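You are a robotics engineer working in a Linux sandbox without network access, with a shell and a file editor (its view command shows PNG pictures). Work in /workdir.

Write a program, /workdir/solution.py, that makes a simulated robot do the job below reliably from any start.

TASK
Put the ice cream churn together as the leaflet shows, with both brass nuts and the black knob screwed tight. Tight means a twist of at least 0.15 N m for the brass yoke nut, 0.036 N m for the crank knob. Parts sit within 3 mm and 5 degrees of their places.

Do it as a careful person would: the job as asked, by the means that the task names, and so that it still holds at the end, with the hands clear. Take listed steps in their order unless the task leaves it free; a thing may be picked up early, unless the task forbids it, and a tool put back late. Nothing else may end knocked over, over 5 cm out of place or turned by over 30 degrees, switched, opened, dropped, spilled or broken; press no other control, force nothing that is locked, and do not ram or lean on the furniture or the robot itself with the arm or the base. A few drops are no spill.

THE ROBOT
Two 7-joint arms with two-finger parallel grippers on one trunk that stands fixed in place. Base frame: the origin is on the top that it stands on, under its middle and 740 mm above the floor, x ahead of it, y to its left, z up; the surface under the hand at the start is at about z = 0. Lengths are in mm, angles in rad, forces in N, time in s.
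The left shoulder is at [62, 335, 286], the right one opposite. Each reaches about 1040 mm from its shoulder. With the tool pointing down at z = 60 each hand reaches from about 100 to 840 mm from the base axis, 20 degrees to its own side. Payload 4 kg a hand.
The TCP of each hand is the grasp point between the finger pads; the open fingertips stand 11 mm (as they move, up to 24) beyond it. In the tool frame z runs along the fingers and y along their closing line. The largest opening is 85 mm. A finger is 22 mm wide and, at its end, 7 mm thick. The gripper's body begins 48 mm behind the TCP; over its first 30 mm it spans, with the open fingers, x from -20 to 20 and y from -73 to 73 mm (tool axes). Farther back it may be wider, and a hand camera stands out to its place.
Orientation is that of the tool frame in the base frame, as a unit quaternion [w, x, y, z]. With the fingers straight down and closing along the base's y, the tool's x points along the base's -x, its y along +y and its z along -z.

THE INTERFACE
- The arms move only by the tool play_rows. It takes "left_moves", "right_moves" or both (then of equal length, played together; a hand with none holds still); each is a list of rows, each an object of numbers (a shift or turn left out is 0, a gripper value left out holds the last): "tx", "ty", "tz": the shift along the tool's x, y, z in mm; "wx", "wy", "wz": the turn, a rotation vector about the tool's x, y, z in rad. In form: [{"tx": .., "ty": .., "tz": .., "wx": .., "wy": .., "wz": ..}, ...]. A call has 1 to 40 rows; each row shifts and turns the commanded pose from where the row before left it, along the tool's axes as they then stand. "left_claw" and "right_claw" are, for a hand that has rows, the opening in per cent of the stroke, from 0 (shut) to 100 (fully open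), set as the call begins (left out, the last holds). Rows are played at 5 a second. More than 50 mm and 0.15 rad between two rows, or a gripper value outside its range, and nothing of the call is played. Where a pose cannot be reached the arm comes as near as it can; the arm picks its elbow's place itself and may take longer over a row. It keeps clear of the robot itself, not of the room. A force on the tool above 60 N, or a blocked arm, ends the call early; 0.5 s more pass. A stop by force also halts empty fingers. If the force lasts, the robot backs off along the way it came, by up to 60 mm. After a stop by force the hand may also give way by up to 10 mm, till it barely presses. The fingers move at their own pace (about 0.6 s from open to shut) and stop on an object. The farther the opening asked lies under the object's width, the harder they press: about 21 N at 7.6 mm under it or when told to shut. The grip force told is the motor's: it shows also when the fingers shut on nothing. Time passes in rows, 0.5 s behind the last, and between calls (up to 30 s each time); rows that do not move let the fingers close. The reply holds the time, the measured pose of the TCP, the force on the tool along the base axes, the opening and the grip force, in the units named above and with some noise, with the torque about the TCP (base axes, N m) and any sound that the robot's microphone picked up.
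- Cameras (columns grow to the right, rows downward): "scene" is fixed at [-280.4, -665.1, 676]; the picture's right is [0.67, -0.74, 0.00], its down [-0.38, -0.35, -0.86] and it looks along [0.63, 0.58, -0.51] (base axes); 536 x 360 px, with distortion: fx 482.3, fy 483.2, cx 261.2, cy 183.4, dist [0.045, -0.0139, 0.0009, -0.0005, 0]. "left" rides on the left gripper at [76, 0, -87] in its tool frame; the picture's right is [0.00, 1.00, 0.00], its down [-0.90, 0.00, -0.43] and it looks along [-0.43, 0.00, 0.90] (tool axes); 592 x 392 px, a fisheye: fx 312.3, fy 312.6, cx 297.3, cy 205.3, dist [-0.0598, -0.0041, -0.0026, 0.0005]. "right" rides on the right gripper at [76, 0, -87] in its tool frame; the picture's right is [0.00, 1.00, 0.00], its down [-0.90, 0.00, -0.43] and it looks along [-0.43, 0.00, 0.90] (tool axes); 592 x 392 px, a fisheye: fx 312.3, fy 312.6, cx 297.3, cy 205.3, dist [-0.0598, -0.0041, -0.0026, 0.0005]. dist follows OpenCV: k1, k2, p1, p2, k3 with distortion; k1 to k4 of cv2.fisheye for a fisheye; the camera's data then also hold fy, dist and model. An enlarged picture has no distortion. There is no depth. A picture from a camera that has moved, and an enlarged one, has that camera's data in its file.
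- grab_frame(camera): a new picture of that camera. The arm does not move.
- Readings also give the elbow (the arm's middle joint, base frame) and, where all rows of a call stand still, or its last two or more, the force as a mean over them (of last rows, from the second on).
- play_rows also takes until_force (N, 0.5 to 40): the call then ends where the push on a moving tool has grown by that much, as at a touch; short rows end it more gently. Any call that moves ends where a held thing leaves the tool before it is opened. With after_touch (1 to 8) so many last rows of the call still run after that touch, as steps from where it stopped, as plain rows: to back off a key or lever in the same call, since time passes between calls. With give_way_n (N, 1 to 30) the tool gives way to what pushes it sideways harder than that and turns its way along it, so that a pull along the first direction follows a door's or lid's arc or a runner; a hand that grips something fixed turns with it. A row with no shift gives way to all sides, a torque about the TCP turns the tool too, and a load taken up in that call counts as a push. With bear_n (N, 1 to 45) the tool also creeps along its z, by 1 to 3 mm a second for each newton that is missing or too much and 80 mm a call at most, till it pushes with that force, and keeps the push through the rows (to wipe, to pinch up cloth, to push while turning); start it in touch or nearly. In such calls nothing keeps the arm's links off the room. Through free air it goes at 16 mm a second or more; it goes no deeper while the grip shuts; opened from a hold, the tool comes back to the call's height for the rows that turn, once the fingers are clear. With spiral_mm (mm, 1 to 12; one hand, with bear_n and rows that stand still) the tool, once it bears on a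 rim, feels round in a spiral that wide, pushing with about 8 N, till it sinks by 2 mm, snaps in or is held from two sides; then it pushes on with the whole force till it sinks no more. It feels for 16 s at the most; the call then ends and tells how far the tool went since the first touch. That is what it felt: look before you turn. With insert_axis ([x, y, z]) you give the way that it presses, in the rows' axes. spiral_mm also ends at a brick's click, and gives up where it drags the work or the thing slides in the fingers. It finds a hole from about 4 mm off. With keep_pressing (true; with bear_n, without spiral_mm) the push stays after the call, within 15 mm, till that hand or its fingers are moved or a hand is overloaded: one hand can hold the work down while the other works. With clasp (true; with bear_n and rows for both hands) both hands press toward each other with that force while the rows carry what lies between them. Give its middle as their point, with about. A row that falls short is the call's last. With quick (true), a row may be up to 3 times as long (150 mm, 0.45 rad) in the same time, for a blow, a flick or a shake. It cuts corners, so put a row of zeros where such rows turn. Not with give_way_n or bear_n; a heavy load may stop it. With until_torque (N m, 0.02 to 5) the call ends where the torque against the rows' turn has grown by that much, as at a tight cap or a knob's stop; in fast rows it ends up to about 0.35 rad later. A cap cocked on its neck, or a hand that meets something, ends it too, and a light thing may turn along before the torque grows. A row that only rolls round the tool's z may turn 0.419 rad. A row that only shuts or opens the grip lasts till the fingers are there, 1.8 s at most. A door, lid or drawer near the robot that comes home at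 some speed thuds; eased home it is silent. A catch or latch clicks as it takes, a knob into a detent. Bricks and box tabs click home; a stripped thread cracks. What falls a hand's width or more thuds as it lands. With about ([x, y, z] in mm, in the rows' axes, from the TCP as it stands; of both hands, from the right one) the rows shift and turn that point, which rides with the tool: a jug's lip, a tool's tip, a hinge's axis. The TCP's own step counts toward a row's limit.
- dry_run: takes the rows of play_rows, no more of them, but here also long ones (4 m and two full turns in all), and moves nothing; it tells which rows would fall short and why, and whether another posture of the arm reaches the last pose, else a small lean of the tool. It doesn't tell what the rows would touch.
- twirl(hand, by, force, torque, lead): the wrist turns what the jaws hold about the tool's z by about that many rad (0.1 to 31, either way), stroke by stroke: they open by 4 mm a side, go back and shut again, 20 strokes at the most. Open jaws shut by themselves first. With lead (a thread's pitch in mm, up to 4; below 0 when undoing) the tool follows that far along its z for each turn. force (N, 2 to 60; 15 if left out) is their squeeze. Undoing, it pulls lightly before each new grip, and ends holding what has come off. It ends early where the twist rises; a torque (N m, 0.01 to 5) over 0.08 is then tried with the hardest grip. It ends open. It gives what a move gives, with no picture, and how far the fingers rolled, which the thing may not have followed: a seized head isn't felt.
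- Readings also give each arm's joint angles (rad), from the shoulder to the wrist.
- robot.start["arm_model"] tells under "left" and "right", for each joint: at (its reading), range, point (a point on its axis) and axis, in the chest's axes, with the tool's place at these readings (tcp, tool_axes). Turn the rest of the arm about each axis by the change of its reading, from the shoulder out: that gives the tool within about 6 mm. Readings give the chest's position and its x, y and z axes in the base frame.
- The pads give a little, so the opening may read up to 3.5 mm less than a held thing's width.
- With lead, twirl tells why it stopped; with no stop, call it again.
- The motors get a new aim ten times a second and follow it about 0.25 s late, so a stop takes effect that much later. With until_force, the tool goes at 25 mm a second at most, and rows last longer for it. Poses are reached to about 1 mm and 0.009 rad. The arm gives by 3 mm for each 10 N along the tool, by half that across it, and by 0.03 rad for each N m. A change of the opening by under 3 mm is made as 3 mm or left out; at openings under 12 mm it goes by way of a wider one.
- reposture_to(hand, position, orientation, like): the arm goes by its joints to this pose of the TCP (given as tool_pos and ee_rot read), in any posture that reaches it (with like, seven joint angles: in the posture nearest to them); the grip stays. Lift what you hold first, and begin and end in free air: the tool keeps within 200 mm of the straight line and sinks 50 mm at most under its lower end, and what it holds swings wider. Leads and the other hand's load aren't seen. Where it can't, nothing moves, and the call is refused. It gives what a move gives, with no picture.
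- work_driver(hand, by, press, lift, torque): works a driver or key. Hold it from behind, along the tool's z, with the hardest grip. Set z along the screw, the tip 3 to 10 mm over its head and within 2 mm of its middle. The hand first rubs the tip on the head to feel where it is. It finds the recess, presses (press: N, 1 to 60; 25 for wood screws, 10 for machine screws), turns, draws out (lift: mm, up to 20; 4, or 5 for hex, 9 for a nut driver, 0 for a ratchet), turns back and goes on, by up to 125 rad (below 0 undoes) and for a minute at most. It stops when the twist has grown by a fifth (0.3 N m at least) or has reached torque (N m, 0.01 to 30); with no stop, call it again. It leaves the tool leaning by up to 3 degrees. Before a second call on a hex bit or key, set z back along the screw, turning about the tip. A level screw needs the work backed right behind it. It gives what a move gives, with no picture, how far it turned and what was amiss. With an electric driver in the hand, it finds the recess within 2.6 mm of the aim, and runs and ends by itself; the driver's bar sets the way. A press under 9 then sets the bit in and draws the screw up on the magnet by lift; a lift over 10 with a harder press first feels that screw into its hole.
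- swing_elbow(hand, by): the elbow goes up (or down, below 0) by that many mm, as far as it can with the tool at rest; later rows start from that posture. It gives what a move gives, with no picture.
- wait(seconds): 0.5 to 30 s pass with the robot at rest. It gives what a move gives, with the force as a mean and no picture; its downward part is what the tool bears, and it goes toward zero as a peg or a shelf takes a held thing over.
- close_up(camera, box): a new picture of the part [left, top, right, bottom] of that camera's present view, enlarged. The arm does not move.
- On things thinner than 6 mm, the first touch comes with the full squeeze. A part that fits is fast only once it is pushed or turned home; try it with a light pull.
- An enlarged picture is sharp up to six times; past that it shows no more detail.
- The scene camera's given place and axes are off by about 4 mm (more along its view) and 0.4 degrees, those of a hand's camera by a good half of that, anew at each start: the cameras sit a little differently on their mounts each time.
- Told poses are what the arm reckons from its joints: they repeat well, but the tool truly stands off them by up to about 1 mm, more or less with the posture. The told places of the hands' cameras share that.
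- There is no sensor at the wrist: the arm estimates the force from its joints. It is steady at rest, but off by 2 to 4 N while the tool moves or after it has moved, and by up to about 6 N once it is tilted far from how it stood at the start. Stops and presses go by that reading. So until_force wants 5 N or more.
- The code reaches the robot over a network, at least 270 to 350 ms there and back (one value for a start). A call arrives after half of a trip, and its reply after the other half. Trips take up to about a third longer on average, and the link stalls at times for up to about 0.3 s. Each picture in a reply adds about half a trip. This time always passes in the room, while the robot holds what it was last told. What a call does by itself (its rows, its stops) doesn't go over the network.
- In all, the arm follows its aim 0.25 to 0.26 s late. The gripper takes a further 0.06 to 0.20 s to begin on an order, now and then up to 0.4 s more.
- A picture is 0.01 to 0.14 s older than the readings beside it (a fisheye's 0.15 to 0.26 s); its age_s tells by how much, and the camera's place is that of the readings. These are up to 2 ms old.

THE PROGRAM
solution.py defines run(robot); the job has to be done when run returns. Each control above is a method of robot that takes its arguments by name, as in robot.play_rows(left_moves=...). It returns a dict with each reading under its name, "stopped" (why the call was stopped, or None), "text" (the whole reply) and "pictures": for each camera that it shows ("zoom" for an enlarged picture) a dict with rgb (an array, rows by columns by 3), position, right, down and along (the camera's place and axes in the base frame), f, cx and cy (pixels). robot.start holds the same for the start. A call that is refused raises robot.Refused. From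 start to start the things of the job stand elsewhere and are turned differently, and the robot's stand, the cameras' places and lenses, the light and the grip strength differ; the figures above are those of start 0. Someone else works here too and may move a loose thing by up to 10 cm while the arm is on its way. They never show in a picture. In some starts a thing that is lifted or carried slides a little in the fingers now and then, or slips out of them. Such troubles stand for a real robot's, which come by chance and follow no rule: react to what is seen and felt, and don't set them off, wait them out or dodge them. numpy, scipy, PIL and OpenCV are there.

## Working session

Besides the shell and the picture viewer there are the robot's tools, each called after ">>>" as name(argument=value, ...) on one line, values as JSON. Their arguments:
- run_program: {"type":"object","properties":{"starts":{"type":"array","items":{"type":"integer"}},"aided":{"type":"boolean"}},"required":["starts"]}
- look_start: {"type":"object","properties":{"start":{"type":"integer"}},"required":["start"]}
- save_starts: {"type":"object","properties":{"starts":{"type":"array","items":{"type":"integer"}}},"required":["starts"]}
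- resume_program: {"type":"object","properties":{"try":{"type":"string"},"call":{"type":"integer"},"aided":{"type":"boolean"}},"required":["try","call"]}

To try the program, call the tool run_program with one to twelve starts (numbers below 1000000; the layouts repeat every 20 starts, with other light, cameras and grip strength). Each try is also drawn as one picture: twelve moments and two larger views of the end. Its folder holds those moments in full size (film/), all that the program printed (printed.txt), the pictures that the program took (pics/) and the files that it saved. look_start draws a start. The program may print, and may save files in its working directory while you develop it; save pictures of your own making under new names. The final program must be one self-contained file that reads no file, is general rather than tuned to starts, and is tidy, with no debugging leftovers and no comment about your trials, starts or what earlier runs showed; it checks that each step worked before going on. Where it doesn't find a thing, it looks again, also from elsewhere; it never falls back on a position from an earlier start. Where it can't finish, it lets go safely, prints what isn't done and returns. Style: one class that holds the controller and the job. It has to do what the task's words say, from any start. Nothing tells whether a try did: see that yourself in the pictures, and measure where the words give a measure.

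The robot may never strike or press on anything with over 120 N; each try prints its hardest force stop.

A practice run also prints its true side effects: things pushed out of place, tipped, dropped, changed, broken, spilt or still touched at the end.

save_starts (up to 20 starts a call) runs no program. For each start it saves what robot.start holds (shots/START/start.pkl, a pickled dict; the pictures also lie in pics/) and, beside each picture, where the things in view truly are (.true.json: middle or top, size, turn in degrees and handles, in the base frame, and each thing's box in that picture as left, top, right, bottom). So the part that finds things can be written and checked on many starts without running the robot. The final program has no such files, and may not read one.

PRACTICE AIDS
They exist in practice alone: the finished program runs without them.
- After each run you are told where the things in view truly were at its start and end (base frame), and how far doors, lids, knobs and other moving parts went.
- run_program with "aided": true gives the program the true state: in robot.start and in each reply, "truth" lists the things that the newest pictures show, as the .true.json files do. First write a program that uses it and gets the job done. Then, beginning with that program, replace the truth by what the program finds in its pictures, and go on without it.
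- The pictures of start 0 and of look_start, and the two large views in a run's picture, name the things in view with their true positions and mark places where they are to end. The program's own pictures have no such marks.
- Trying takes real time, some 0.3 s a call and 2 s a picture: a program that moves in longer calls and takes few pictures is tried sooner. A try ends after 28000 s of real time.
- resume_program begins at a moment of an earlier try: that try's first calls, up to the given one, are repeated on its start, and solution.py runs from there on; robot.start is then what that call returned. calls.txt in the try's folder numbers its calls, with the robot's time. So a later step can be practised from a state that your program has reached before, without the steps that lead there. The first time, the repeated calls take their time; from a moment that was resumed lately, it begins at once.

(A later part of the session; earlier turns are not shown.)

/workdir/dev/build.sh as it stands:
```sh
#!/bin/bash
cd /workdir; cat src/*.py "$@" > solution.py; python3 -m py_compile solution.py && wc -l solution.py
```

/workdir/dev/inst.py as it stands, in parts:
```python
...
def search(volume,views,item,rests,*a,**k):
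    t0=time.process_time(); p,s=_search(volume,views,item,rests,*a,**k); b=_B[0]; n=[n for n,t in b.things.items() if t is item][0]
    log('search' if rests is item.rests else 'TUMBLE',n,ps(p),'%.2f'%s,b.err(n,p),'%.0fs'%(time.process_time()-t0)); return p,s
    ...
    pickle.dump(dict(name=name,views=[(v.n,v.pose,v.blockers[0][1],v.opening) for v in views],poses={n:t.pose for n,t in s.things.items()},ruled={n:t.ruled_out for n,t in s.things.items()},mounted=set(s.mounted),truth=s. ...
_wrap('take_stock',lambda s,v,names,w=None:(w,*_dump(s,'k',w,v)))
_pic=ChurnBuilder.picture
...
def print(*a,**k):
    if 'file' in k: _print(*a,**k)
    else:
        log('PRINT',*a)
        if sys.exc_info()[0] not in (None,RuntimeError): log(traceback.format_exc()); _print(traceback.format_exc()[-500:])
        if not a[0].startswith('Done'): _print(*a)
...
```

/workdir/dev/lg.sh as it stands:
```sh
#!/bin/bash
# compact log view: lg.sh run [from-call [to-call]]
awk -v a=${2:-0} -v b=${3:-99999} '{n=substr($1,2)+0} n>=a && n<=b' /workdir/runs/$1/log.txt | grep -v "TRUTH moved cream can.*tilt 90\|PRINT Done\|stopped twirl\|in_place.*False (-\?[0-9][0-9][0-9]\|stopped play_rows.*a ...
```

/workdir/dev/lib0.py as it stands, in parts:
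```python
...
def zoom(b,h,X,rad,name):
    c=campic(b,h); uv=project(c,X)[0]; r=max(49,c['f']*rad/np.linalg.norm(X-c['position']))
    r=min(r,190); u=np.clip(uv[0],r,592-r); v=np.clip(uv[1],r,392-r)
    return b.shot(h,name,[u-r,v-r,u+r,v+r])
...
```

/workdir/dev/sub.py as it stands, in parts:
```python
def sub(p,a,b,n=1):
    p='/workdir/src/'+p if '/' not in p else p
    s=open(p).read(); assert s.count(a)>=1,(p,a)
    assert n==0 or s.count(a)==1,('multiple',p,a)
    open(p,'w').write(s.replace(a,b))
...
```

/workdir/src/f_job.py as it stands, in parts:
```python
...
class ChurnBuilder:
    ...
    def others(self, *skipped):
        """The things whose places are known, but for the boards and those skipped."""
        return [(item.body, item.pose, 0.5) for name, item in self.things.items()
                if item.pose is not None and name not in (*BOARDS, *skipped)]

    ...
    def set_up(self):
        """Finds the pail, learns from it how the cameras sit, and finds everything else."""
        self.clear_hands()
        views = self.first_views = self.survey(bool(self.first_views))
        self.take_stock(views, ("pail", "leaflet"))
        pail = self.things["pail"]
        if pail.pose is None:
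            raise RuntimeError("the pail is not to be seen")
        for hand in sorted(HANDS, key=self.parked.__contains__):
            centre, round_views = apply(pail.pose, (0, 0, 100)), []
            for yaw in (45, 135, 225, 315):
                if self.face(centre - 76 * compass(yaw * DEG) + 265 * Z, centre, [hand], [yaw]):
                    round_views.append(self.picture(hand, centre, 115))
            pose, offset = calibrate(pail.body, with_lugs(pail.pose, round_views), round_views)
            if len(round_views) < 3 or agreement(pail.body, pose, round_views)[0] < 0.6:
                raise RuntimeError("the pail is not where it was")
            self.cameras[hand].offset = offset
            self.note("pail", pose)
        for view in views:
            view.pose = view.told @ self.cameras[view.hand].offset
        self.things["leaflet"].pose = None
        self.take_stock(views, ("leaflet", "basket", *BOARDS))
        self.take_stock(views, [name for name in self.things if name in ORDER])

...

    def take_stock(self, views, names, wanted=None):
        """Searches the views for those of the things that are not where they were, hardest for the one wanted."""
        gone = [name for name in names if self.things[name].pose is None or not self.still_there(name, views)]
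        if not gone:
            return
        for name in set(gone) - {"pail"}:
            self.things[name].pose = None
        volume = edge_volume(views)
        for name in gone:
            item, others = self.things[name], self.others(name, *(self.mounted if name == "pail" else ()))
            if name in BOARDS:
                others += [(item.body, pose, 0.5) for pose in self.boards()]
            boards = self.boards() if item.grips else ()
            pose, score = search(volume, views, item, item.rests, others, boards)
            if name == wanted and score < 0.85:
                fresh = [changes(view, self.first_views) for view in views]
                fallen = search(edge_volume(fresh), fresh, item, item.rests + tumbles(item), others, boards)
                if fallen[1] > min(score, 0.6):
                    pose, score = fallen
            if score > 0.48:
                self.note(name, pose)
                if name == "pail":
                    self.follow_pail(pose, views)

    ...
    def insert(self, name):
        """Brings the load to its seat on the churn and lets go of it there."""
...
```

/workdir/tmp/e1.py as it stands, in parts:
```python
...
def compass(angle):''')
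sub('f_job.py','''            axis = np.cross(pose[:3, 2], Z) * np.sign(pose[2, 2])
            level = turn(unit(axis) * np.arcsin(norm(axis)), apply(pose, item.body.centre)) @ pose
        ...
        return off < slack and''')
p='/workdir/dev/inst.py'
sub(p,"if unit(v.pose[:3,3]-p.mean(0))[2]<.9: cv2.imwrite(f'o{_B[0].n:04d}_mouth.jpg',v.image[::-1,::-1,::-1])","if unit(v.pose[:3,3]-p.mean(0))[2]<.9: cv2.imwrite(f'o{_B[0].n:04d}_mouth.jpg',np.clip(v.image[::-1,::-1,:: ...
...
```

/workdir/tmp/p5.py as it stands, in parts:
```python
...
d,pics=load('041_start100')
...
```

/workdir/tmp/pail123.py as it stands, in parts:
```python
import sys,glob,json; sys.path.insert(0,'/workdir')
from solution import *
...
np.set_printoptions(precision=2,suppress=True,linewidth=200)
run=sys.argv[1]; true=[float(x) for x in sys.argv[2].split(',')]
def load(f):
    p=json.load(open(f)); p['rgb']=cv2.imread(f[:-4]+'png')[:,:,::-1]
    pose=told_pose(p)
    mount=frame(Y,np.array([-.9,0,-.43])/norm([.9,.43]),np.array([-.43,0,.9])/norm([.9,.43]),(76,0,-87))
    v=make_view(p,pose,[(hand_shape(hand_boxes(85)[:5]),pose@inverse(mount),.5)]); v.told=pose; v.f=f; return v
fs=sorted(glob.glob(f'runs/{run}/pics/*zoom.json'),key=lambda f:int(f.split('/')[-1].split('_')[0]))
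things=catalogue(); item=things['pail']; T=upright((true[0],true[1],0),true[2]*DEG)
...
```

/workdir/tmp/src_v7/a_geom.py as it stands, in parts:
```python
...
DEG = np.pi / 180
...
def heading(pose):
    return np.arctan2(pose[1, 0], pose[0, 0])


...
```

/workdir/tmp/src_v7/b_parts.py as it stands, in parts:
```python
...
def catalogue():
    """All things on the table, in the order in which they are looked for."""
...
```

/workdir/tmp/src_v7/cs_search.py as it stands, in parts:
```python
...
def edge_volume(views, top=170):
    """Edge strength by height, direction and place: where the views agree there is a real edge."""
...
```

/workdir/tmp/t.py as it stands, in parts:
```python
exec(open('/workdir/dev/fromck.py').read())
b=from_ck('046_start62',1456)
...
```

```bash
cd /workdir; cat > tmp/ed.py <<'EOF'
import sys; sys.path.insert(0,'/workdir/dev')
from sub import *
f='f_job.py'
sub(f,'''self.take_stock(views, ("pail", "leaflet"))
''','''self.take_stock(views, ("pail", "leaflet"), least=0.33)    # the views agree less well before calibration
''')
sub(f,'def take_stock(self, views, names, wanted=None):','def take_stock(self, views, names, wanted=None, least=0.48):')
sub(f,'if score > 0.48:','if score > least:')
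sub('/workdir/dev/inst.py',"lambda s,v,names,w=None:(w,","lambda s,v,names,w=None,**k:(w,")
EOF
python3 tmp/ed.py && dev/build.sh && awk 'length>120' src/*.py
cat > tmp/setup_off.py <<'EOF'
import sys,glob,json; sys.path.insert(0,'/workdir')
exec(open('/workdir/tmp/pail123.py').read().split("fs=sorted")[0].replace("run=sys.argv[1]; true=[float(x) for x in sys.argv[2].split(',')]",""))
things=catalogue()
for run in sys.argv[1:]:
    fs=sorted(glob.glob(f'runs/{run}/pics/*zoom.json'),key=lambda f:int(f.split('/')[-1].split('_')[0]))
    views=[load(f) for f in fs[:12]]; vol=edge_volume(views); others=[]; out=[]
    for n in ('pail','leaflet'):
        item=things[n]; item.ruled_out=[]
        p,s=search(vol,views,item,item.rests,others,())
        item.ruled_out=[p]
        q,t=search(vol,views,item,item.rests,others+[(item.body,p,.5)],())
        others.append((item.body,p,.5))
        out.append(f"{n} {p[:2,3].round()} h{heading(p)/DEG:.0f} {s:.2f} next {t:.2f}")
    print(run,*out,flush=True)
EOF
python3 tmp/setup_off.py 048_start12{0,1,2,3,4,5}
```

```text
2000 solution.py
048_start120 pail [293. -43.] h21 0.92 next 0.00 leaflet [469. -41.] h0 0.84 next 0.42
048_start121 pail [210.   8.] h52 0.71 next 0.00 leaflet [420.   9.] h-0 0.75 next 0.38
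048_start122 pail [248. 109.] h149 0.83 next 0.00 leaflet [394.  96.] h0 0.82 next 0.41
048_start123 pail [323. 131.] h10 0.47 next 0.30 leaflet [510. 136.] h1 0.86 next 0.25
048_start124 pail [257.  97.] h167 0.80 next 0.28 leaflet [472. 182.] h0 0.79 next 0.36
048_start125 pail [307.  61.] h90 0.89 next 0.00 leaflet [523.  58.] h0 0.77 next 0.18
```

```bash
cd /workdir; cp solution.py tmp/clean_v8.py; cp -r src tmp/src_v8; dev/build.sh dev/inst.py; df -h /workdir | tail -1
```

```text
2193 solution.py
/dev/vda        252G   17G   65G  21% /
```

>>> run_program(starts=[121,122,123,131,137,138], aided=true)

```text
start 121: the program ran to its end; ended at 2497 s after 1300 calls; force stops 0; side effects: ic crank on the floor; picture: runs/049_start121/film.png
truly, at the start (base frame, mm): ice cream pail middle [212.0, 7.0, 72.0], turned -161.0 degrees; cream can middle [310.0, 269.0, 63.0], turned 20.0 degrees; ice cream dasher middle [432.0, 188.0, 77.0], turned -84.0 degrees; can cover middle [169.0, 299.0, 21.0], turned -108.0 degrees; churn yoke middle [306.0, -290.0, 23.0], turned -178.0 degrees; ice cream crank middle [382.0, -194.0, 21.0], turned 88.0 degrees; brass yoke nut middle [242.0, 162.0, 18.0], turned 6.0 degrees; brass yoke nut middle [184.0, -134.0, 18.0], turned -19.0 degrees; crank knob middle [222.0, -224.0, 24.0], turned 79.0 degrees; churn leaflet middle [516.0, 10.0, 133.0], turned -90.0 degrees; right churn board middle [254.0, -222.0, 5.0], turned -91.0 degrees; left churn board middle [255.0, 245.0, 5.0], turned -90.0 degrees
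truly, at the end (base frame, mm): ice cream pail middle [212.0, 7.0, 72.0], turned -161.0 degrees; cream can middle [212.0, 6.0, 68.0], turned 10.0 degrees; ice cream dasher middle [212.0, 6.0, 101.0], turned -56.0 degrees; can cover middle [211.0, 6.0, 128.0], turned -98.0 degrees; churn yoke middle [212.0, 6.0, 142.0], turned -161.0 degrees; ice cream crank middle [801.0, -436.0, -728.0], turned -13.0 degrees; brass yoke nut middle [295.0, 35.0, 138.0], turned 53.0 degrees; brass yoke nut middle [129.0, -22.0, 138.0], turned -38.0 degrees; crank knob middle [222.0, -224.0, 24.0], turned 79.0 degrees; small yellow t-shirt middle [383.0, 480.0, 38.0], its own corners (two of the hem, then the upper outer ends) [[383.0, 468.0, 27.0], [397.0, 486.0, 5.0], [324.0, 502.0, 5.0], [465.0, 520.0, 7.0]], the middle of its top edge [390.0, 541.0, 5.0], 18% lying open; ironing basket middle [380.0, 487.0, 23.0], turned 0.0 degrees
Setback: the cover slipped out of the fingers.
Setback: the first nut slipped out of the fingers.
Setback: the right hand met something on its way.
Setback: the right hand met something on its way.
Setback: the right hand met something on its way.
Setback: the right hand met something on its way.
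Setback: the right hand met something on its way.
Setback: the crank slipped out of the fingers.
Setback: the crank slipped out of the fingers.
Setback: the crank is no longer where it was.
Not done: mount the crank; tighten the knob; set the crank across the yoke.
calls 1300 clock 2497.1 real 2187

start 122: the program ran to its end; ended at 3043 s after 1513 calls; force stops 0; side effects: none; picture: runs/049_start122/film.png
truly, at the start (base frame, mm): ice cream pail middle [248.0, 109.0, 72.0], turned -30.0 degrees; cream can middle [352.0, 421.0, 63.0], turned -28.0 degrees; ice cream dasher middle [315.0, 295.0, 92.0], turned -90.0 degrees; can cover middle [218.0, 405.0, 21.0], turned -80.0 degrees; churn yoke middle [304.0, -191.0, 27.0], turned 173.0 degrees; ice cream crank middle [316.0, -91.0, 30.0], turned -18.0 degrees; brass yoke nut middle [172.0, 300.0, 18.0], turned -83.0 degrees; brass yoke nut middle [240.0, -102.0, 18.0], turned -4.0 degrees; crank knob middle [163.0, -124.0, 24.0], turned 28.0 degrees; churn leaflet middle [489.0, 96.0, 133.0], turned -90.0 degrees; right churn board middle [255.0, -125.0, 5.0], turned -90.0 degrees; left churn board middle [255.0, 345.0, 5.0], turned -90.0 degrees; small yellow t-shirt middle [383.0, 580.0, 38.0], its own corners (two of the hem, then the upper outer ends) [[383.0, 568.0, 27.0], [397.0, 586.0, 5.0], [324.0, 602.0, 5.0], [465.0, 620.0, 7.0]], the middle of its top edge [390.0, 641.0, 5.0], 18% lying open; ironing basket middle [380.0, 587.0, 23.0], turned 0.0 degrees
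truly, at the end (base frame, mm): ice cream pail middle [249.0, 110.0, 72.0], turned -30.0 degrees; cream can middle [249.0, 109.0, 68.0], turned 6.0 degrees; ice cream dasher middle [249.0, 110.0, 102.0], turned -126.0 degrees; can cover middle [249.0, 110.0, 128.0], turned -79.0 degrees; churn yoke middle [249.0, 110.0, 142.0], turned 149.0 degrees; ice cream crank middle [263.0, 133.0, 180.0], turned 59.0 degrees; brass yoke nut middle [173.0, 154.0, 138.0], turned -131.0 degrees; brass yoke nut middle [325.0, 65.0, 138.0], turned 36.0 degrees; crank knob middle [249.0, 110.0, 186.0], turned 101.0 degrees; small yellow t-shirt middle [383.0, 580.0, 38.0], its own corners (two of the hem, then the upper outer ends) [[383.0, 568.0, 27.0], [397.0, 586.0, 5.0], [324.0, 602.0, 5.0], [465.0, 620.0, 7.0]], the middle of its top edge [390.0, 641.0, 5.0], 18% lying open; ironing basket middle [380.0, 587.0, 23.0], turned 0.0 degrees
Setback: the can slipped out of the fingers.
Setback: the dasher slipped out of the fingers.
Setback: the crank slipped out of the fingers.
The churn is put together.
calls 1513 clock 3043.2 real 2593

start 123: the program ran to its end; ended at 2779 s after 1279 calls; force stops 0; side effects: none; picture: runs/049_start123/film.png
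truly, at the start (base frame, mm): ice cream pail middle [322.0, 132.0, 72.0], turned 12.0 degrees; cream can middle [536.0, 450.0, 29.0], turned 96.0 degrees; ice cream dasher middle [396.0, 314.0, 92.0], turned -124.0 degrees; can cover middle [250.0, 402.0, 21.0], turned -130.0 degrees; churn yoke middle [345.0, -176.0, 27.0], turned 2.0 degrees; ice cream crank middle [402.0, -15.0, 30.0], turned 9.0 degrees; brass yoke nut middle [268.0, 256.0, 18.0], turned -139.0 degrees; brass yoke nut middle [291.0, -47.0, 18.0], turned -111.0 degrees; crank knob middle [280.0, -108.0, 24.0], turned -88.0 degrees; left churn board middle [355.0, 345.0, 5.0], turned -90.0 degrees; right churn board middle [340.0, -116.0, 5.0], turned -88.0 degrees; small yellow t-shirt middle [483.0, 579.0, 38.0], its own corners (two of the hem, then the upper outer ends) [[483.0, 568.0, 27.0], [497.0, 586.0, 5.0], [424.0, 602.0, 5.0], [565.0, 620.0, 7.0]], the middle of its top edge [490.0, 641.0, 5.0], 18% lying open; churn leaflet middle [599.0, 134.0, 133.0], turned -89.0 degrees; ironing basket middle [480.0, 587.0, 23.0], turned 0.0 degrees
truly, at the end (base frame, mm): ice cream pail middle [322.0, 131.0, 72.0], turned 12.0 degrees; cream can middle [322.0, 132.0, 68.0], turned 79.0 degrees; ice cream dasher middle [321.0, 132.0, 102.0], turned 4.0 degrees; can cover middle [322.0, 132.0, 128.0], turned -114.0 degrees; churn yoke middle [322.0, 132.0, 142.0], turned 12.0 degrees; ice cream crank middle [315.0, 158.0, 180.0], turned 101.0 degrees; brass yoke nut middle [408.0, 150.0, 138.0], turned 158.0 degrees; brass yoke nut middle [236.0, 113.0, 138.0], turned 139.0 degrees; crank knob middle [321.0, 132.0, 186.0], turned 164.0 degrees; small yellow t-shirt middle [483.0, 580.0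, 38.0], its own corners (two of the hem, then the upper outer ends) [[483.0, 568.0, 27.0], [497.0, 586.0, 5.0], [424.0, 602.0, 5.0], [565.0, 621.0, 7.0]], the middle of its top edge [490.0, 641.0, 5.0], 18% lying open; ironing basket middle [480.0, 587.0, 23.0], turned 0.0 degrees
Setback: the place for the knob is not where it was.
Setback: the place for the knob is not where it was.
The churn is put together.
calls 1279 clock 2778.7 real 2334

start 131: the program ran to its end; ended at 2214 s after 1038 calls; force stops 0; side effects: none; picture: runs/049_start131/film.png
truly, at the start (base frame, mm): ice cream pail middle [330.0, 49.0, 72.0], turned -178.0 degrees; cream can middle [537.0, 354.0, 28.0], turned -82.0 degrees; ice cream dasher middle [458.0, 230.0, 92.0], turned 62.0 degrees; can cover middle [265.0, 243.0, 21.0], turned -171.0 degrees; churn yoke middle [426.0, -237.0, 23.0], turned -19.0 degrees; ice cream crank middle [473.0, -117.0, 29.0], turned -52.0 degrees; brass yoke nut middle [345.0, 258.0, 18.0], turned 39.0 degrees; brass yoke nut middle [281.0, -210.0, 18.0], turned -145.0 degrees; crank knob middle [262.0, -150.0, 24.0], turned 114.0 degrees; left churn board middle [355.0, 295.0, 5.0], turned -90.0 degrees; churn leaflet middle [616.0, 81.0, 133.0], turned -90.0 degrees; right churn board middle [355.0, -175.0, 5.0], turned -90.0 degrees; small yellow t-shirt middle [483.0, 529.0, 38.0], its own corners (two of the hem, then the upper outer ends) [[483.0, 518.0, 27.0], [497.0, 536.0, 5.0], [424.0, 552.0, 5.0], [565.0, 570.0, 7.0]], the middle of its top edge [490.0, 591.0, 5.0], 18% lying open; ironing basket middle [480.0, 537.0, 23.0], turned 0.0 degrees
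truly, at the end (base frame, mm): ice cream pail middle [330.0, 49.0, 72.0], turned -178.0 degrees; cream can middle [331.0, 49.0, 68.0], turned 142.0 degrees; ice cream dasher middle [329.0, 49.0, 102.0], turned 175.0 degrees; can cover middle [330.0, 49.0, 128.0], turned -178.0 degrees; churn yoke middle [330.0, 49.0, 142.0], turned 3.0 degrees; ice cream crank middle [327.0, 77.0, 180.0], turned 92.0 degrees; brass yoke nut middle [418.0, 52.0, 138.0], turned -77.0 degrees; brass yoke nut middle [242.0, 45.0, 138.0], turned 159.0 degrees; crank knob middle [329.0, 49.0, 186.0], turned -22.0 degrees; small yellow t-shirt middle [483.0, 529.0, 38.0], its own corners (two of the hem, then the upper outer ends) [[483.0, 518.0, 27.0], [497.0, 536.0, 5.0], [424.0, 552.0, 5.0], [565.0, 570.0, 7.0]], the middle of its top edge [490.0, 591.0, 5.0], 18% lying open; ironing basket middle [480.0, 537.0, 23.0], turned 0.0 degrees
The churn is put together.
calls 1038 clock 2213.7 real 2028

start 137: the program ran to its end; ended at 2284 s after 1051 calls; force stops 0; side effects: none; picture: runs/049_start137/film.png
truly, at the start (base frame, mm): ice cream pail middle [305.0, 135.0, 72.0], turned 173.0 degrees; cream can middle [453.0, 415.0, 63.0], turned -55.0 degrees; ice cream dasher middle [412.0, 312.0, 92.0], turned 84.0 degrees; can cover middle [335.0, 415.0, 21.0], turned -179.0 degrees; churn yoke middle [444.0, -208.0, 23.0], turned -34.0 degrees; ice cream crank middle [469.0, -82.0, 30.0], turned -13.0 degrees; brass yoke nut middle [292.0, 352.0, 18.0], turned 85.0 degrees; brass yoke nut middle [277.0, -100.0, 18.0], turned -45.0 degrees; crank knob middle [383.0, 48.0, 13.0], turned 48.0 degrees; small yellow t-shirt middle [483.0, 579.0,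 38.0], its own corners (two of the hem, then the upper outer ends) [[483.0, 568.0, 27.0], [497.0, 586.0, 5.0], [424.0, 602.0, 5.0], [565.0, 620.0, 7.0]], the middle of its top edge [490.0, 641.0, 5.0], 18% lying open; left churn board middle [355.0, 345.0, 5.0], turned -90.0 degrees; ironing basket middle [480.0, 587.0, 23.0], turned 0.0 degrees; churn leaflet middle [620.0, 106.0, 133.0], turned -91.0 degrees; right churn board middle [355.0, -125.0, 5.0], turned -90.0 degrees
truly, at the end (base frame, mm): ice cream pail middle [305.0, 135.0, 72.0], turned 173.0 degrees; cream can middle [306.0, 135.0, 68.0], turned -62.0 degrees; ice cream dasher middle [305.0, 135.0, 102.0], turned 165.0 degrees; can cover middle [305.0, 135.0, 128.0], turned 172.0 degrees; churn yoke middle [305.0, 135.0, 142.0], turned -7.0 degrees; ice cream crank middle [308.0, 162.0, 180.0], turned 83.0 degrees; brass yoke nut middle [218.0, 146.0, 138.0], turned 51.0 degrees; brass yoke nut middle [392.0, 124.0, 138.0], turned 11.0 degrees; crank knob middle [305.0, 135.0, 186.0], turned 106.0 degrees; small yellow t-shirt middle [483.0, 579.0, 38.0], its own corners (two of the hem, then the upper outer ends) [[483.0, 568.0, 27.0], [497.0, 586.0, 5.0], [424.0, 602.0, 5.0], [565.0, 620.0, 7.0]], the middle of its top edge [490.0, 641.0, 5.0], 18% lying open; ironing basket middle [480.0, 587.0, 23.0], turned 0.0 degrees
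The churn is put together.
calls 1051 clock 2283.8 real 1927

start 138: the program ran to its end; ended at 2401 s after 1120 calls; force stops 0; side effects: none; picture: runs/049_start138/film.png
truly, at the start (base frame, mm): ice cream pail middle [270.0, 62.0, 72.0], turned 76.0 degrees; cream can middle [457.0, 360.0, 63.0], turned -89.0 degrees; ice cream dasher middle [140.0, 261.0, 25.0], turned 90.0 degrees; can cover middle [359.0, 380.0, 21.0], turned -50.0 degrees; churn yoke middle [357.0, -235.0, 27.0], turned 0.0 degrees; ice cream crank middle [394.0, -145.0, 30.0], turned 0.0 degrees; brass yoke nut middle [345.0, 266.0, 18.0], turned 5.0 degrees; brass yoke nut middle [382.0, -101.0, 18.0], turned -97.0 degrees; crank knob middle [272.0, -154.0, 24.0], turned 11.0 degrees; right churn board middle [355.0, -175.0, 5.0], turned -90.0 degrees; churn leaflet middle [593.0, 91.0, 133.0], turned -90.0 degrees; left churn board middle [355.0, 295.0, 5.0], turned -90.0 degrees; small yellow t-shirt middle [483.0, 529.0, 38.0], its own corners (two of the hem, then the upper outer ends) [[483.0, 518.0, 27.0], [497.0, 536.0, 5.0], [424.0, 552.0, 5.0], [565.0, 570.0, 7.0]], the middle of its top edge [490.0, 591.0, 5.0], 18% lying open; ironing basket middle [480.0, 537.0, 23.0], turned 0.0 degrees
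truly, at the end (base frame, mm): ice cream pail middle [269.0, 61.0, 72.0], turned 75.0 degrees; cream can middle [270.0, 62.0, 68.0], turned -90.0 degrees; ice cream dasher middle [269.0, 61.0, 102.0], turned 68.0 degrees; can cover middle [270.0, 62.0, 128.0], turned -53.0 degrees; churn yoke middle [270.0, 62.0, 142.0], turned 75.0 degrees; ice cream crank middle [243.0, 68.0, 180.0], turned 165.0 degrees; brass yoke nut middle [292.0, 146.0, 138.0], turned -53.0 degrees; brass yoke nut middle [247.0, -24.0, 138.0], turned -144.0 degrees; crank knob middle [269.0, 61.0, 186.0], turned -31.0 degrees; small yellow t-shirt middle [483.0, 529.0, 38.0], its own corners (two of the hem, then the upper outer ends) [[483.0, 518.0, 27.0], [497.0, 536.0, 5.0], [424.0, 552.0, 5.0], [565.0, 570.0, 7.0]], the middle of its top edge [490.0, 591.0, 5.0], 18% lying open; ironing basket middle [480.0, 537.0, 23.0], turned 0.0 degrees
Setback: the dasher is no longer where it was.
The churn is put together.
calls 1120 clock 2400.7 real 2148
```

```bash
cd /workdir; grep -n "STEP" runs/049_start121/log.txt | cut -c1-100; W=200 dev/lg.sh 049_start121 560 1300 | head -170
```

```text
1:[0 0s r1] STEP 1 set_up ()
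30:[114 186s r436] STEP 2 mount ('can',)
52:[183 329s r525] STEP 3 mount ('dasher',)
69:[250 440s r601] STEP 4 mount ('cover',)
106:[422 722s r799] STEP 5 mount ('yoke',)
124:[487 832s r875] STEP 6 tighten ('first nut',)
197:[778 1433s r1317] STEP 7 tighten ('second nut',)
244:[945 1815s r1641] STEP 8 tighten ('first nut',)
261:[997 1925s r1716] STEP 9 mount ('crank',)
377:[1294 2487s r2184] STEP 10 clear_hands ()
[563 964s]   reposture right [-1.   0.6 -1.2  1.1  0.6  1.8 -0.5] like [-0.5  0.4 -0.   1.1 -0.   1.7 -0.1]
[564 968s]   reposture -> True [-0.5  0.4  0.   1.1 -0.   1.7 -0.1]
[589 996s]  take_stock first nut
[589 996s]   search first nut (177.9,-139.2,10.5 l2.6 h-1) 0.98 err[ 0.7 -0.5  1. ] t0 y2.0 4s
[610 1047s]  follow_pail True (212.0,6.2,0.0 l0.0 h-161) -> (211.4,7.7,0.0 l0.0 h-160) 0.77 err[-0.6  0.7  0. ] t0 y-161.0 2 t1.2
[610 1047s]  measure -> first nut (176.8,-139.1,9.0 l0.0 h-2) 0.59 err[-0.2 -0.1 -0.5] t0 y2.0
[610 1047s] in_place -> first nut False (81.6,126.8,9.0 l0.0 h158)
[610 1047s] pick first nut
[617 1078s]  reach left (176.9,-139.1,69.3 l180.0 h28) pitch 0 direct True open 43 w 27.2 [ 1.1  0.7 -0.3  1.7  0.3  0.8 -2.1]
[622 1085s] pick -> True w 26.8 ag 0.69
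[622 1085s] insert first nut
[627 1094s]  reach left (128.4,-21.7,189.3 l180.0 h19) [ 1.   0.3 -0.5  2.   0.2  0.9 -1.9]
[634 1102s]  sight_seat -> (128.3,-21.8,136.0 l0.0 h-160) [128.3 -21.8 136. ] [('0.64', '(128.3,-21.8,0.1 l0.0 h-0)')]
[636 1103s]  look_in_hand -> change 1.2 score 0.72 first 0.71 (129.3,-20.9,164.3 l0.7 h-10) err[-0.8  0.1  0.8] t1 y-5.0 w 26.8
[639 1110s]  let_go first nut (128.6,-21.8,136.8 l0.2 h-10) F [1.3, 1.4, 0.7]
[641 1112s] locate first nut
[660 1137s]  measure -> first nut (128.4,-21.8,136.8 l0.0 h-12) 0.61 err[-0.6  0.2  0.3] t0 y-6.0
[660 1137s] in_place -> first nut True (88.3,-0.1,136.8 l0.0 h149)
[660 1137s] tighten_nut first nut
[660 1137s]  spin_down first nut
[664 1150s]   reach left (128.4,-21.8,183.2 l180.0 h-0) [ 1.   0.3 -0.5  2.   0.2  0.9 -1.6]
[730 1335s]  locate first nut
[734 1341s]   wound left [ 2.4  0.8  1.8  1.9 -0.8  1.6 -2. ]
[746 1359s]   wound left [ 2.2  0.2  1.   1.9 -0.2  1.2  0.5]
[749 1360s]   measure -> first nut (128.3,-22.2,130.7 l0.0 h-12) 0.65 err[-0.7 -0.2  1.2] t0 y-16.0
[749 1360s]  in_place -> first nut True (88.3,-0.1,130.7 l0.0 h148)
[753 1373s]  reach left (128.3,-22.2,158.7 l180.0 h-145) [ 1.9  0.4  0.7  2.  -0.3  0.8  1.5]
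[754 1385s]  twirl fingers rolled: 0.192 | strokes: 2 | stopped: the twist at the wrist rose to the torque asked for
[756 1400s]  twirl fingers rolled: 0.262 | strokes: 2 | stopped: the twist at the wrist rose to the torque asked for
[759 1404s] locate first nut
[763 1414s]  wound left [ 2.4  0.6  1.7  1.9 -0.6  1.4 -2.2]
[775 1432s]  wound left [ 2.1  0.2  0.9  1.9 -0.2  1.1  0.4]
[778 1433s]  measure -> first nut (128.2,-22.1,130.2 l0.0 h-11) 0.65 err[-0.8 -0.1  0.7] t0 y-28.0
[778 1433s] in_place -> first nut True (88.2,-0.1,130.2 l0.0 h149)
[778 1433s] STEP 7 tighten ('second nut',)
[778 1433s] locate second nut
[787 1456s]  wound left [ 2.8 -0.9  1.   2.1  0.7  1.6  1.2]
[793 1463s]  wound left [ 2.4 -0.5  1.1  2.1  0.5  1.3  0.1]
[796 1464s]  measure -> second nut (241.3,162.1,9.0 l0.0 h1) 0.66 err[-0.7  0.1 -0.5] t0 y6.0
[796 1464s] in_place -> second nut False (-80.0,-135.8,9.0 l0.0 h161)
[796 1464s] pick second nut
[799 1474s]  reposture left [ 2.  -0.6  1.9  1.1  0.6  1.8 -0.5] like [-0.5  0.4  0.   1.1  0.   1.7 -0.1]
[800 1482s]  reposture -> True [-0.4  0.4  0.   1.1 -0.   1.7 -0. ]
[804 1499s]  reach right (241.3,162.1,69.3 l180.0 h-52) pitch 0 direct True open 43 w 27.2 [ 1.1  0.8 -0.2  1.5  0.2  0.8 -2.2]
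[809 1505s] pick -> True w 26.8 ag 0.68
[809 1505s] insert second nut
[814 1516s]  reach right (294.4,36.8,189.3 l180.0 h27) [ 0.6  0.5 -0.5  1.7  0.3  1.  -0.8]
[821 1523s]  sight_seat -> (294.8,35.2,136.0 l0.0 h-160) [294.8  35.2 136. ] [('0.61', '(294.8,35.2,0.0 l0.0 h0)')]
[823 1524s]  look_in_hand -> change 0.6 score 0.72 first 0.71 (295.0,36.0,163.4 l0.2 h80) err[-0.  -1.   0.9] t0 y84.0 w 26.8
[826 1530s]  let_go second nut (295.1,35.0,136.9 l0.2 h80) F [1.6, 0.9, 0.6]
[828 1533s] locate second nut
[847 1553s]  measure -> second nut (294.7,35.0,136.4 l0.0 h80) 0.66 err[-0.3 -1.  -0.1] t0 y84.0
[847 1553s] in_place -> second nut True (-88.2,-0.0,136.4 l0.0 h-120)
[847 1553s] tighten_nut second nut
[847 1553s]  spin_down second nut
[851 1563s]   reach right (294.7,35.0,182.7 l180.0 h-120) [ 0.2  0.9 -1.4  1.7  0.9  1.3  2.4]
[897 1730s]  locate second nut
[916 1753s]   measure -> second nut (295.0,34.4,130.4 l0.0 h79) 0.67 err[-0.  -0.6  0.9] t0 y73.0
[916 1753s]  in_place -> second nut True (-88.2,0.1,130.4 l0.0 h-120)
[920 1764s]  reach right (295.0,34.4,158.4 l180.0 h-146) [ 0.2  1.1 -1.6  1.8  1.1  1.5  1.8]
[921 1776s]  twirl fingers rolled: 0.192 | strokes: 2 | stopped: the twist at the wrist rose to the torque asked for
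[923 1789s]  twirl fingers rolled: 0.0 | strokes: 2 | stopped: the twist at the wrist rose to the torque asked for
[926 1793s] locate second nut
[945 1815s]  measure -> second nut (295.2,34.3,130.5 l0.0 h79) 0.67 err[-0.8 -0.7  1. ] t0 y53.0
[945 1815s] in_place -> second nut True (-88.1,0.1,130.5 l0.0 h-120)
[945 1815s] STEP 8 tighten ('first nut',)
[945 1815s] locate first nut
[963 1841s]  measure -> first nut (128.9,-23.0,130.2 l0.0 h-12) 0.64 err[-0.1 -1.   0.7] t0 y-28.0
[963 1841s] in_place -> first nut True (88.2,-0.0,130.2 l0.0 h149)
[963 1841s] tighten_nut first nut
[964 1841s]  dry right (row 4: joint 6, 7 at its end; short by 90.0 mm and 0.105 rad; another posture of the arm reaches the last pose)
[967 1855s]  reposture right [-1.   0.5 -1.1  1.1  0.5  1.8 -0.4] like [-0.5  0.4 -0.   1.1 -0.   1.7 -0.1]
[968 1858s]  reposture -> True [-0.5  0.4 -0.   1.1 -0.   1.7 -0.1]
[972 1870s]  reach left (128.9,-23.0,158.2 l180.0 h34) [ 1.1  0.3 -0.4  2.   0.2  0.8 -2.1]
[973 1883s]  twirl fingers rolled: 0.262 | strokes: 2 | stopped: the twist at the wrist rose to the torque asked for
[975 1896s]  twirl fingers rolled: 0.017 | strokes: 2 | stopped: the twist at the wrist rose to the torque asked for
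[978 1900s] locate first nut
[997 1925s]  measure -> first nut (128.1,-22.1,130.7 l0.0 h-10) 0.63 err[-0.9 -0.1  1.2] t0 y-38.0
[997 1925s] in_place -> first nut True (88.3,-0.2,130.7 l0.0 h150)
[997 1925s] STEP 9 mount ('crank',)
[997 1925s] locate crank
[1018 1961s]  measure -> crank (380.5,-222.0,0.3 l1.4 h88) 0.76 err[-0.9 -0.6  0.2] t0 y88.0
[1018 1961s] in_place -> crank False (-84.5,271.5,0.3 l1.4 h-112)
[1018 1961s] pick crank
[1022 1975s]  reach right (381.1,-165.7,73.6 l178.6 h-83) pitch 0 direct False open 36 w 20 [ 0.4  0.5 -0.1  2.1  0.2  0.5 -2.1]
[1027 1981s] pick -> False w 20.0 ag 0.64
[1027 1981s] set_down
[1029 1984s]  LOAD tilt (380.0,-222.2,222.6 l1.1 h87) [379.0, -173.0, 217.0] 66
[1030 1986s]  LOAD tilt (419.5,-381.3,221.7 l0.2 h90) [417.0, -334.0, 218.0] 68
[1031 1987s]  LOAD tilt (420.0,-380.4,221.4 l0.4 h90) [417.0, -333.0, 218.0] 68
[1032 1996s]  LOAD tilt (420.7,-380.4,46.6 l0.1 h90) [417.0, -333.0, 44.0] 68
[1033 1997s]  LOAD tilt (420.6,-380.3,46.7 l0.1 h90) [417.0, -333.0, 44.0] 68
[1034 1998s]  LOAD tilt (421.7,-380.3,55.2 l0.3 h90) [417.0, -333.0, 52.0] 68
[1034 1998s]  !! set_down the right hand met something on its way
[1034 1998s] PRINT Setback: the right hand met something on its way.
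[1034 1998s] set_down
[1035 1998s]  LOAD tilt (421.7,-380.3,55.2 l0.3 h90) [417.0, -333.0, 52.0] 68
[1036 2001s]  LOAD tilt (420.7,-380.3,221.7 l0.1 h90) [417.0, -333.0, 219.0] 68
[1037 2002s]  LOAD tilt (420.3,-380.3,222.1 l0.1 h90) [417.0, -333.0, 219.0] 68
[1038 2003s]  LOAD tilt (420.3,-380.3,222.1 l0.1 h90) [417.0, -333.0, 219.0] 68
[1039 2011s]  LOAD tilt (420.6,-380.9,46.3 l0.1 h90) [416.0, -334.0, 44.0] 69
[1040 2013s]  LOAD tilt (419.9,-381.0,46.1 l0.3 h90) [415.0, -334.0, 44.0] 69
[1041 2014s]  LOAD tilt (420.0,-380.9,54.3 l0.3 h90) [415.0, -334.0, 52.0] 69
[1041 2014s]  !! set_down the right hand met something on its way
[1041 2014s] PRINT Setback: the right hand met something on its way.
[1041 2014s] clear_hands
[1041 2014s]  set_down
[1042 2014s]   LOAD tilt (420.0,-380.9,54.3 l0.3 h90) [416.0, -334.0, 52.0] 69
[1043 2017s]   LOAD tilt (420.3,-381.1,222.6 l0.1 h90) [416.0, -334.0, 220.0] 69
[1044 2018s]   LOAD tilt (420.3,-381.1,222.1 l0.1 h90) [416.0, -334.0, 220.0] 69
[1045 2019s]   LOAD tilt (420.1,-379.8,221.2 l0.5 h90) [416.0, -332.0, 219.0] 69
[1046 2027s]   LOAD tilt (420.7,-380.5,45.5 l0.2 h90) [416.0, -333.0, 44.0] 69
[1047 2028s]   LOAD tilt (420.6,-380.4,45.6 l0.2 h90) [416.0, -333.0, 44.0] 69
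[1048 2029s]   LOAD tilt (420.2,-380.5,53.4 l0.2 h90) [415.0, -333.0, 51.0] 69
[1048 2029s]   !! set_down the right hand met something on its way
[1048 2029s] PRINT Setback: the right hand met something on its way.
[1048 2029s] set_down
[1049 2029s]  LOAD tilt (420.2,-380.5,53.4 l0.2 h90) [415.0, -333.0, 51.0] 69
[1050 2032s]  LOAD tilt (418.9,-380.3,222.7 l0.2 h90) [414.0, -333.0, 221.0] 69
[1051 2033s]  LOAD tilt (421.0,-381.2,221.8 l0.2 h90) [416.0, -334.0, 220.0] 69
[1052 2034s]  LOAD tilt (419.8,-379.6,221.6 l0.4 h90) [415.0, -332.0, 220.0] 69
[1053 2042s]  LOAD tilt (420.1,-381.4,44.9 l0.2 h90) [414.0, -334.0, 43.0] 69
[1054 2044s]  LOAD tilt (419.0,-381.1,44.9 l0.2 h90) [412.0, -334.0, 43.0] 69
[1055 2045s]  LOAD tilt (419.5,-381.5,53.7 l0.2 h90) [413.0, -334.0, 52.0] 69
[1055 2045s]  !! set_down the right hand met something on its way
[1055 2045s] PRINT Setback: the right hand met something on its way.
[1055 2045s] clear_hands
[1055 2045s]  set_down
[1056 2045s]   LOAD tilt (419.5,-381.5,53.7 l0.2 h90) [413.0, -334.0, 52.0] 69
[1057 2048s]   LOAD tilt (419.0,-381.3,221.8 l0.2 h90) [413.0, -334.0, 220.0] 69
[1058 2049s]   LOAD tilt (420.3,-380.7,222.4 l0.4 h90) [414.0, -333.0, 221.0] 69
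[1059 2050s]   LOAD tilt (420.3,-380.5,221.6 l0.5 h90) [414.0, -333.0, 221.0] 70
[1060 2058s]   LOAD tilt (420.1,-381.5,43.8 l0.3 h90) [413.0, -334.0, 43.0] 70
[1061 2060s]   LOAD tilt (420.2,-381.3,43.9 l0.2 h90) [413.0, -334.0, 43.0] 70
[1062 2060s]   LOAD tilt (419.5,-381.2,52.0 l0.3 h90) [412.0, -334.0, 51.0] 70
[1062 2060s]   !! set_down the right hand met something on its way
[1062 2060s] PRINT Setback: the right hand met something on its way.
[1062 2060s] set_down
[1063 2060s]  LOAD tilt (419.5,-381.2,52.0 l0.3 h90) [412.0, -334.0, 51.0] 70
[1064 2063s]  LOAD tilt (419.4,-382.0,223.5 l0.3 h90) [394.0, -409.0, 30.0] 25
[1064 2063s]  stopped play_rows stopped in row 7 (right hand): the held thing left the tool; 
[1065 2064s]  LOAD tilt (419.4,-381.7,223.0 l0.2 h90) [405.0, -411.0, 12.0] 85
[1065 2064s]  !! set_down the crank slipped out of the fingers
[1065 2064s] PRINT Setback: the crank slipped out of the fingers.
[1065 2064s] clear_hands
[1068 2070s] locate crank
[1068 2070s]  survey 0
[1106 2115s]   reposture right [-3.1 -0.6 -1.9  1.1 -0.6  1.8  0.4] like [-0.5  0.4 -0.   1.1 -0.   1.7 -0.1]
[1107 2123s]   reposture -> True [-0.5  0.4 -0.   1.1 -0.   1.7 -0.1]
[1132 2152s]  take_stock crank
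[1132 2152s]   search crank (407.9,-377.8,12.3 l85.8 h-133) 0.86 err[-0.4 -1.1  0. ] t85 y-133.0 14s
[1135 2179s]  reposture left [ 0.   0.4  0.8  1.1 -0.3  1.7  0.2] like [-0.5  0.4  0.   1.1  0.   1.7 -0.1]
[1136 2182s]  reposture -> True [-0.5  0.4  0.   1.1 -0.   1.7 -0.1]
[1154 2207s]  measure -> crank (407.5,-377.2,13.1 l84.7 h-133) 0.76 err[-1.1 -0.5  0.3] t85 y-133.0
[1154 2207s] in_place -> crank False (-59.8,425.8,13.1 l84.7 h28)
[1154 2207s] pick crank
[1158 2222s]  reach right (410.8,-457.8,53.7 l140.3 h-44) pitch 45 direct False open 36 w 20 [-0.6  1.  -0.1  1.4 -0.1  1.4 -0.3]
[1163 2228s] pick -> False w 20.5 ag 0.70
[1163 2228s] set_down
[1166 2237s]  stopped play_rows stopped in row 19 (right hand): the held thing left the tool; 
[1166 2237s]  SOUND ['heard: thud']
[1167 2238s]  LOAD tilt (449.3,-384.3,254.1 l45.1 h89) [799.0, -430.0, -719.0] 95
[1167 2238s]  SOUND ['heard: thud']
[1167 2238s]  !! set_down the crank slipped out of the fingers
[1167 2238s] PRINT Setback: the crank slipped out of the fingers.
[1167 2238s] locate crank
[1167 2238s]  survey 0
[1168 2238s]   TRUTH moved ice cream crank [799.0, -430.0, -719.0] -> [801.0, -436.0, -728.0] tilt 85
[1230 2318s]  take_stock crank
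[1230 2318s]   search crank (373.6,-301.1,11.2 l84.4 h96) 0.47 err[-450.9  160.   742.2] t85 y-13.0 15s
```

```bash
cd /workdir; cat > tmp/crankstat.py <<'EOF'
import glob,re,sys
part=sys.argv[1]
for f in sorted(glob.glob('runs/0[2-9]*/log.txt')):
    L=open(f).read().split('\n')
    for i,l in enumerate(L):
        if re.search(r'\] +pick '+part,l):
            m=[x for x in L[max(0,i-4):i] if 'measure' in x]; pose=re.search(r'\(.*?\)',m[-1]).group(0) if m else ''
            out=[]; 
            for x in L[i+1:i+60]:
                if re.search(r'\] +(locate|pick \w|STEP)',x) : break
                if (r:=re.search(r'reach (\w+) \(.*? l([\d.]+) h(-?\d+)\) pitch (\S+) direct (\w+) open (\d+) w ([\d.]+)',x)): out.append('%s l%s h%s p%s %s o%s w%s'%(r[1][0],r[2],r[3],r[4],r[5][0],r[6],r[7]))
                elif (r:=re.search(r'change ([\d.]+) score ([\d.]+)',x)): out.append('ch%s/%s'%(r[1],r[2]))
                elif '!!' in x: out.append('!!'+x.split('!!')[1][:45])
                elif 'LOAD' in x and 'LOAD' not in out: out.append('LOAD')
            if out and (len(sys.argv)<3 or ' T o' not in out[0] or '!!' in ' '.join(out)): print(f[5:-8],L[i].split()[0],pose,' '.join(out)[:170])
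EOF
python3 tmp/crankstat.py crank x; python3 tmp/crankstat.py crank | grep -c " T o"
```

```text
025_start5 [727 (457.7,-184.1,9.2 l0.9 h88) r l179.1 h-92 p0 T o40 w23.6 !! insert the crank slipped out of the fingers
027_start0 [793 (425.3,-200.3,12.4 l84.4 h-89) r l174.4 h-179 p-90 F o36 w20 ch0.9/0.62
027_start0 [831 (440.9,-370.5,13.1 l84.7 h-95) r l155.3 h-6 p60 F o36 w20 ch1.4/0.70
030_start1 [752 (380.1,-220.2,0.2 l1.2 h87) r l178.8 h-96 p0 F o36 w20 ch1.6/0.73
035_start16 [804 (437.7,-58.6,12.3 l84.4 h170) r l159.4 h-100 p-105 F o36 w20 !! set_down the crank slipped out of the finger
035_start16 [904 (509.7,-337.9,13.1 l84.7 h-171) r l155.3 h100 p60 F o36 w20 ch2.1/0.70
039_start21 [882 (381.7,-220.7,0.3 l1.3 h88) r l178.7 h-96 p0 F o36 w20 ch1.4/0.73
046_start48 [226 (80.2,-38.1,12.9 l83.1 h-132) l l156.9 h-43 p60 F o36 w20 ch1.4/0.66
046_start48 [410 (545.2,-251.4,12.5 l84.3 h64) r l155.7 h-26 p60 F o36 w20 ch1.3/0.66
046_start50 [874 (175.9,-54.5,16.1 l153.8 h180) l l176.2 h-0 p-60 F o27 w10.8 ch7.1/0.72
046_start50 [932 (267.6,297.8,25.1 l154.1 h148) l l122.1 h-48 p-105 F o36 w20 ch1.5/0.72
046_start50 [990 (277.9,325.0,20.7 l89.2 h-84) r l165.0 h-174 p90 F o36 w20 ch8.0/0.66
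046_start54 [699 (354.9,87.9,13.1 l84.8 h97) l l170.2 h-172 p-75 F o36 w20 ch1.2/0.71
046_start62 [1205 (270.0,-91.8,9.2 l1.0 h-11) r l179.0 h-38 p0 F o36 w20 ch1.6/0.62
046_start64 [380 (338.5,-111.6,20.8 l83.1 h27) r l156.9 h-62 p60 F o36 w20 ch1.3/0.73
046_start64 [906 (462.1,42.4,16.9 l134.8 h72) l l169.4 h153 p135 F o36 w20 ch2.4/0.67
046_start64 [967 (505.2,-131.2,11.7 l84.1 h-71) r l155.9 h19 p60 F o36 w20 !! set_down the crank slipped out of the finger
046_start64 [1071 (565.2,-175.9,12.7 l84.6 h177) r l140.4 h-94 p45 F o36 w20 ch1.2/0.72
047_start60 [907 (424.5,-199.5,12.3 l84.9 h-89) r l170.1 h-179 p-75 F o36 w20 ch3.1/0.75
047_start76 [823 (437.3,-58.1,12.2 l85.1 h170) r l175.1 h80 p90 F o36 w20 ch0.9/0.67
049_start121 [1018 (380.5,-222.0,0.3 l1.4 h88) r l178.6 h-83 p0 F o36 w20 LOAD !! set_down the right hand met something on its !! set_down the right hand met something on its !! set_down the right hand met something o
049_start121 [1154 (407.5,-377.2,13.1 l84.7 h-133) r l140.3 h-44 p45 F o36 w20 LOAD !! set_down the crank slipped out of the finger
049_start121 [1275 (143.4,-235.2,12.6 l94.1 h89) r l115.9 h-1 p-30 F o36 w20 r l115.9 h-1 p-30 F o36 w20 !! pick the crank is no longer where it was
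049_start122 [1169 (295.2,-129.8,9.0 l0.0 h-59) r l180.0 h-59 p0 T o40 w23.6 LOAD !! insert the crank slipped out of the fingers
049_start122 [1264 (275.2,-0.4,11.7 l85.4 h-94) l l154.6 h177 p-60 F o36 w20 ch2.9/0.69
62
```

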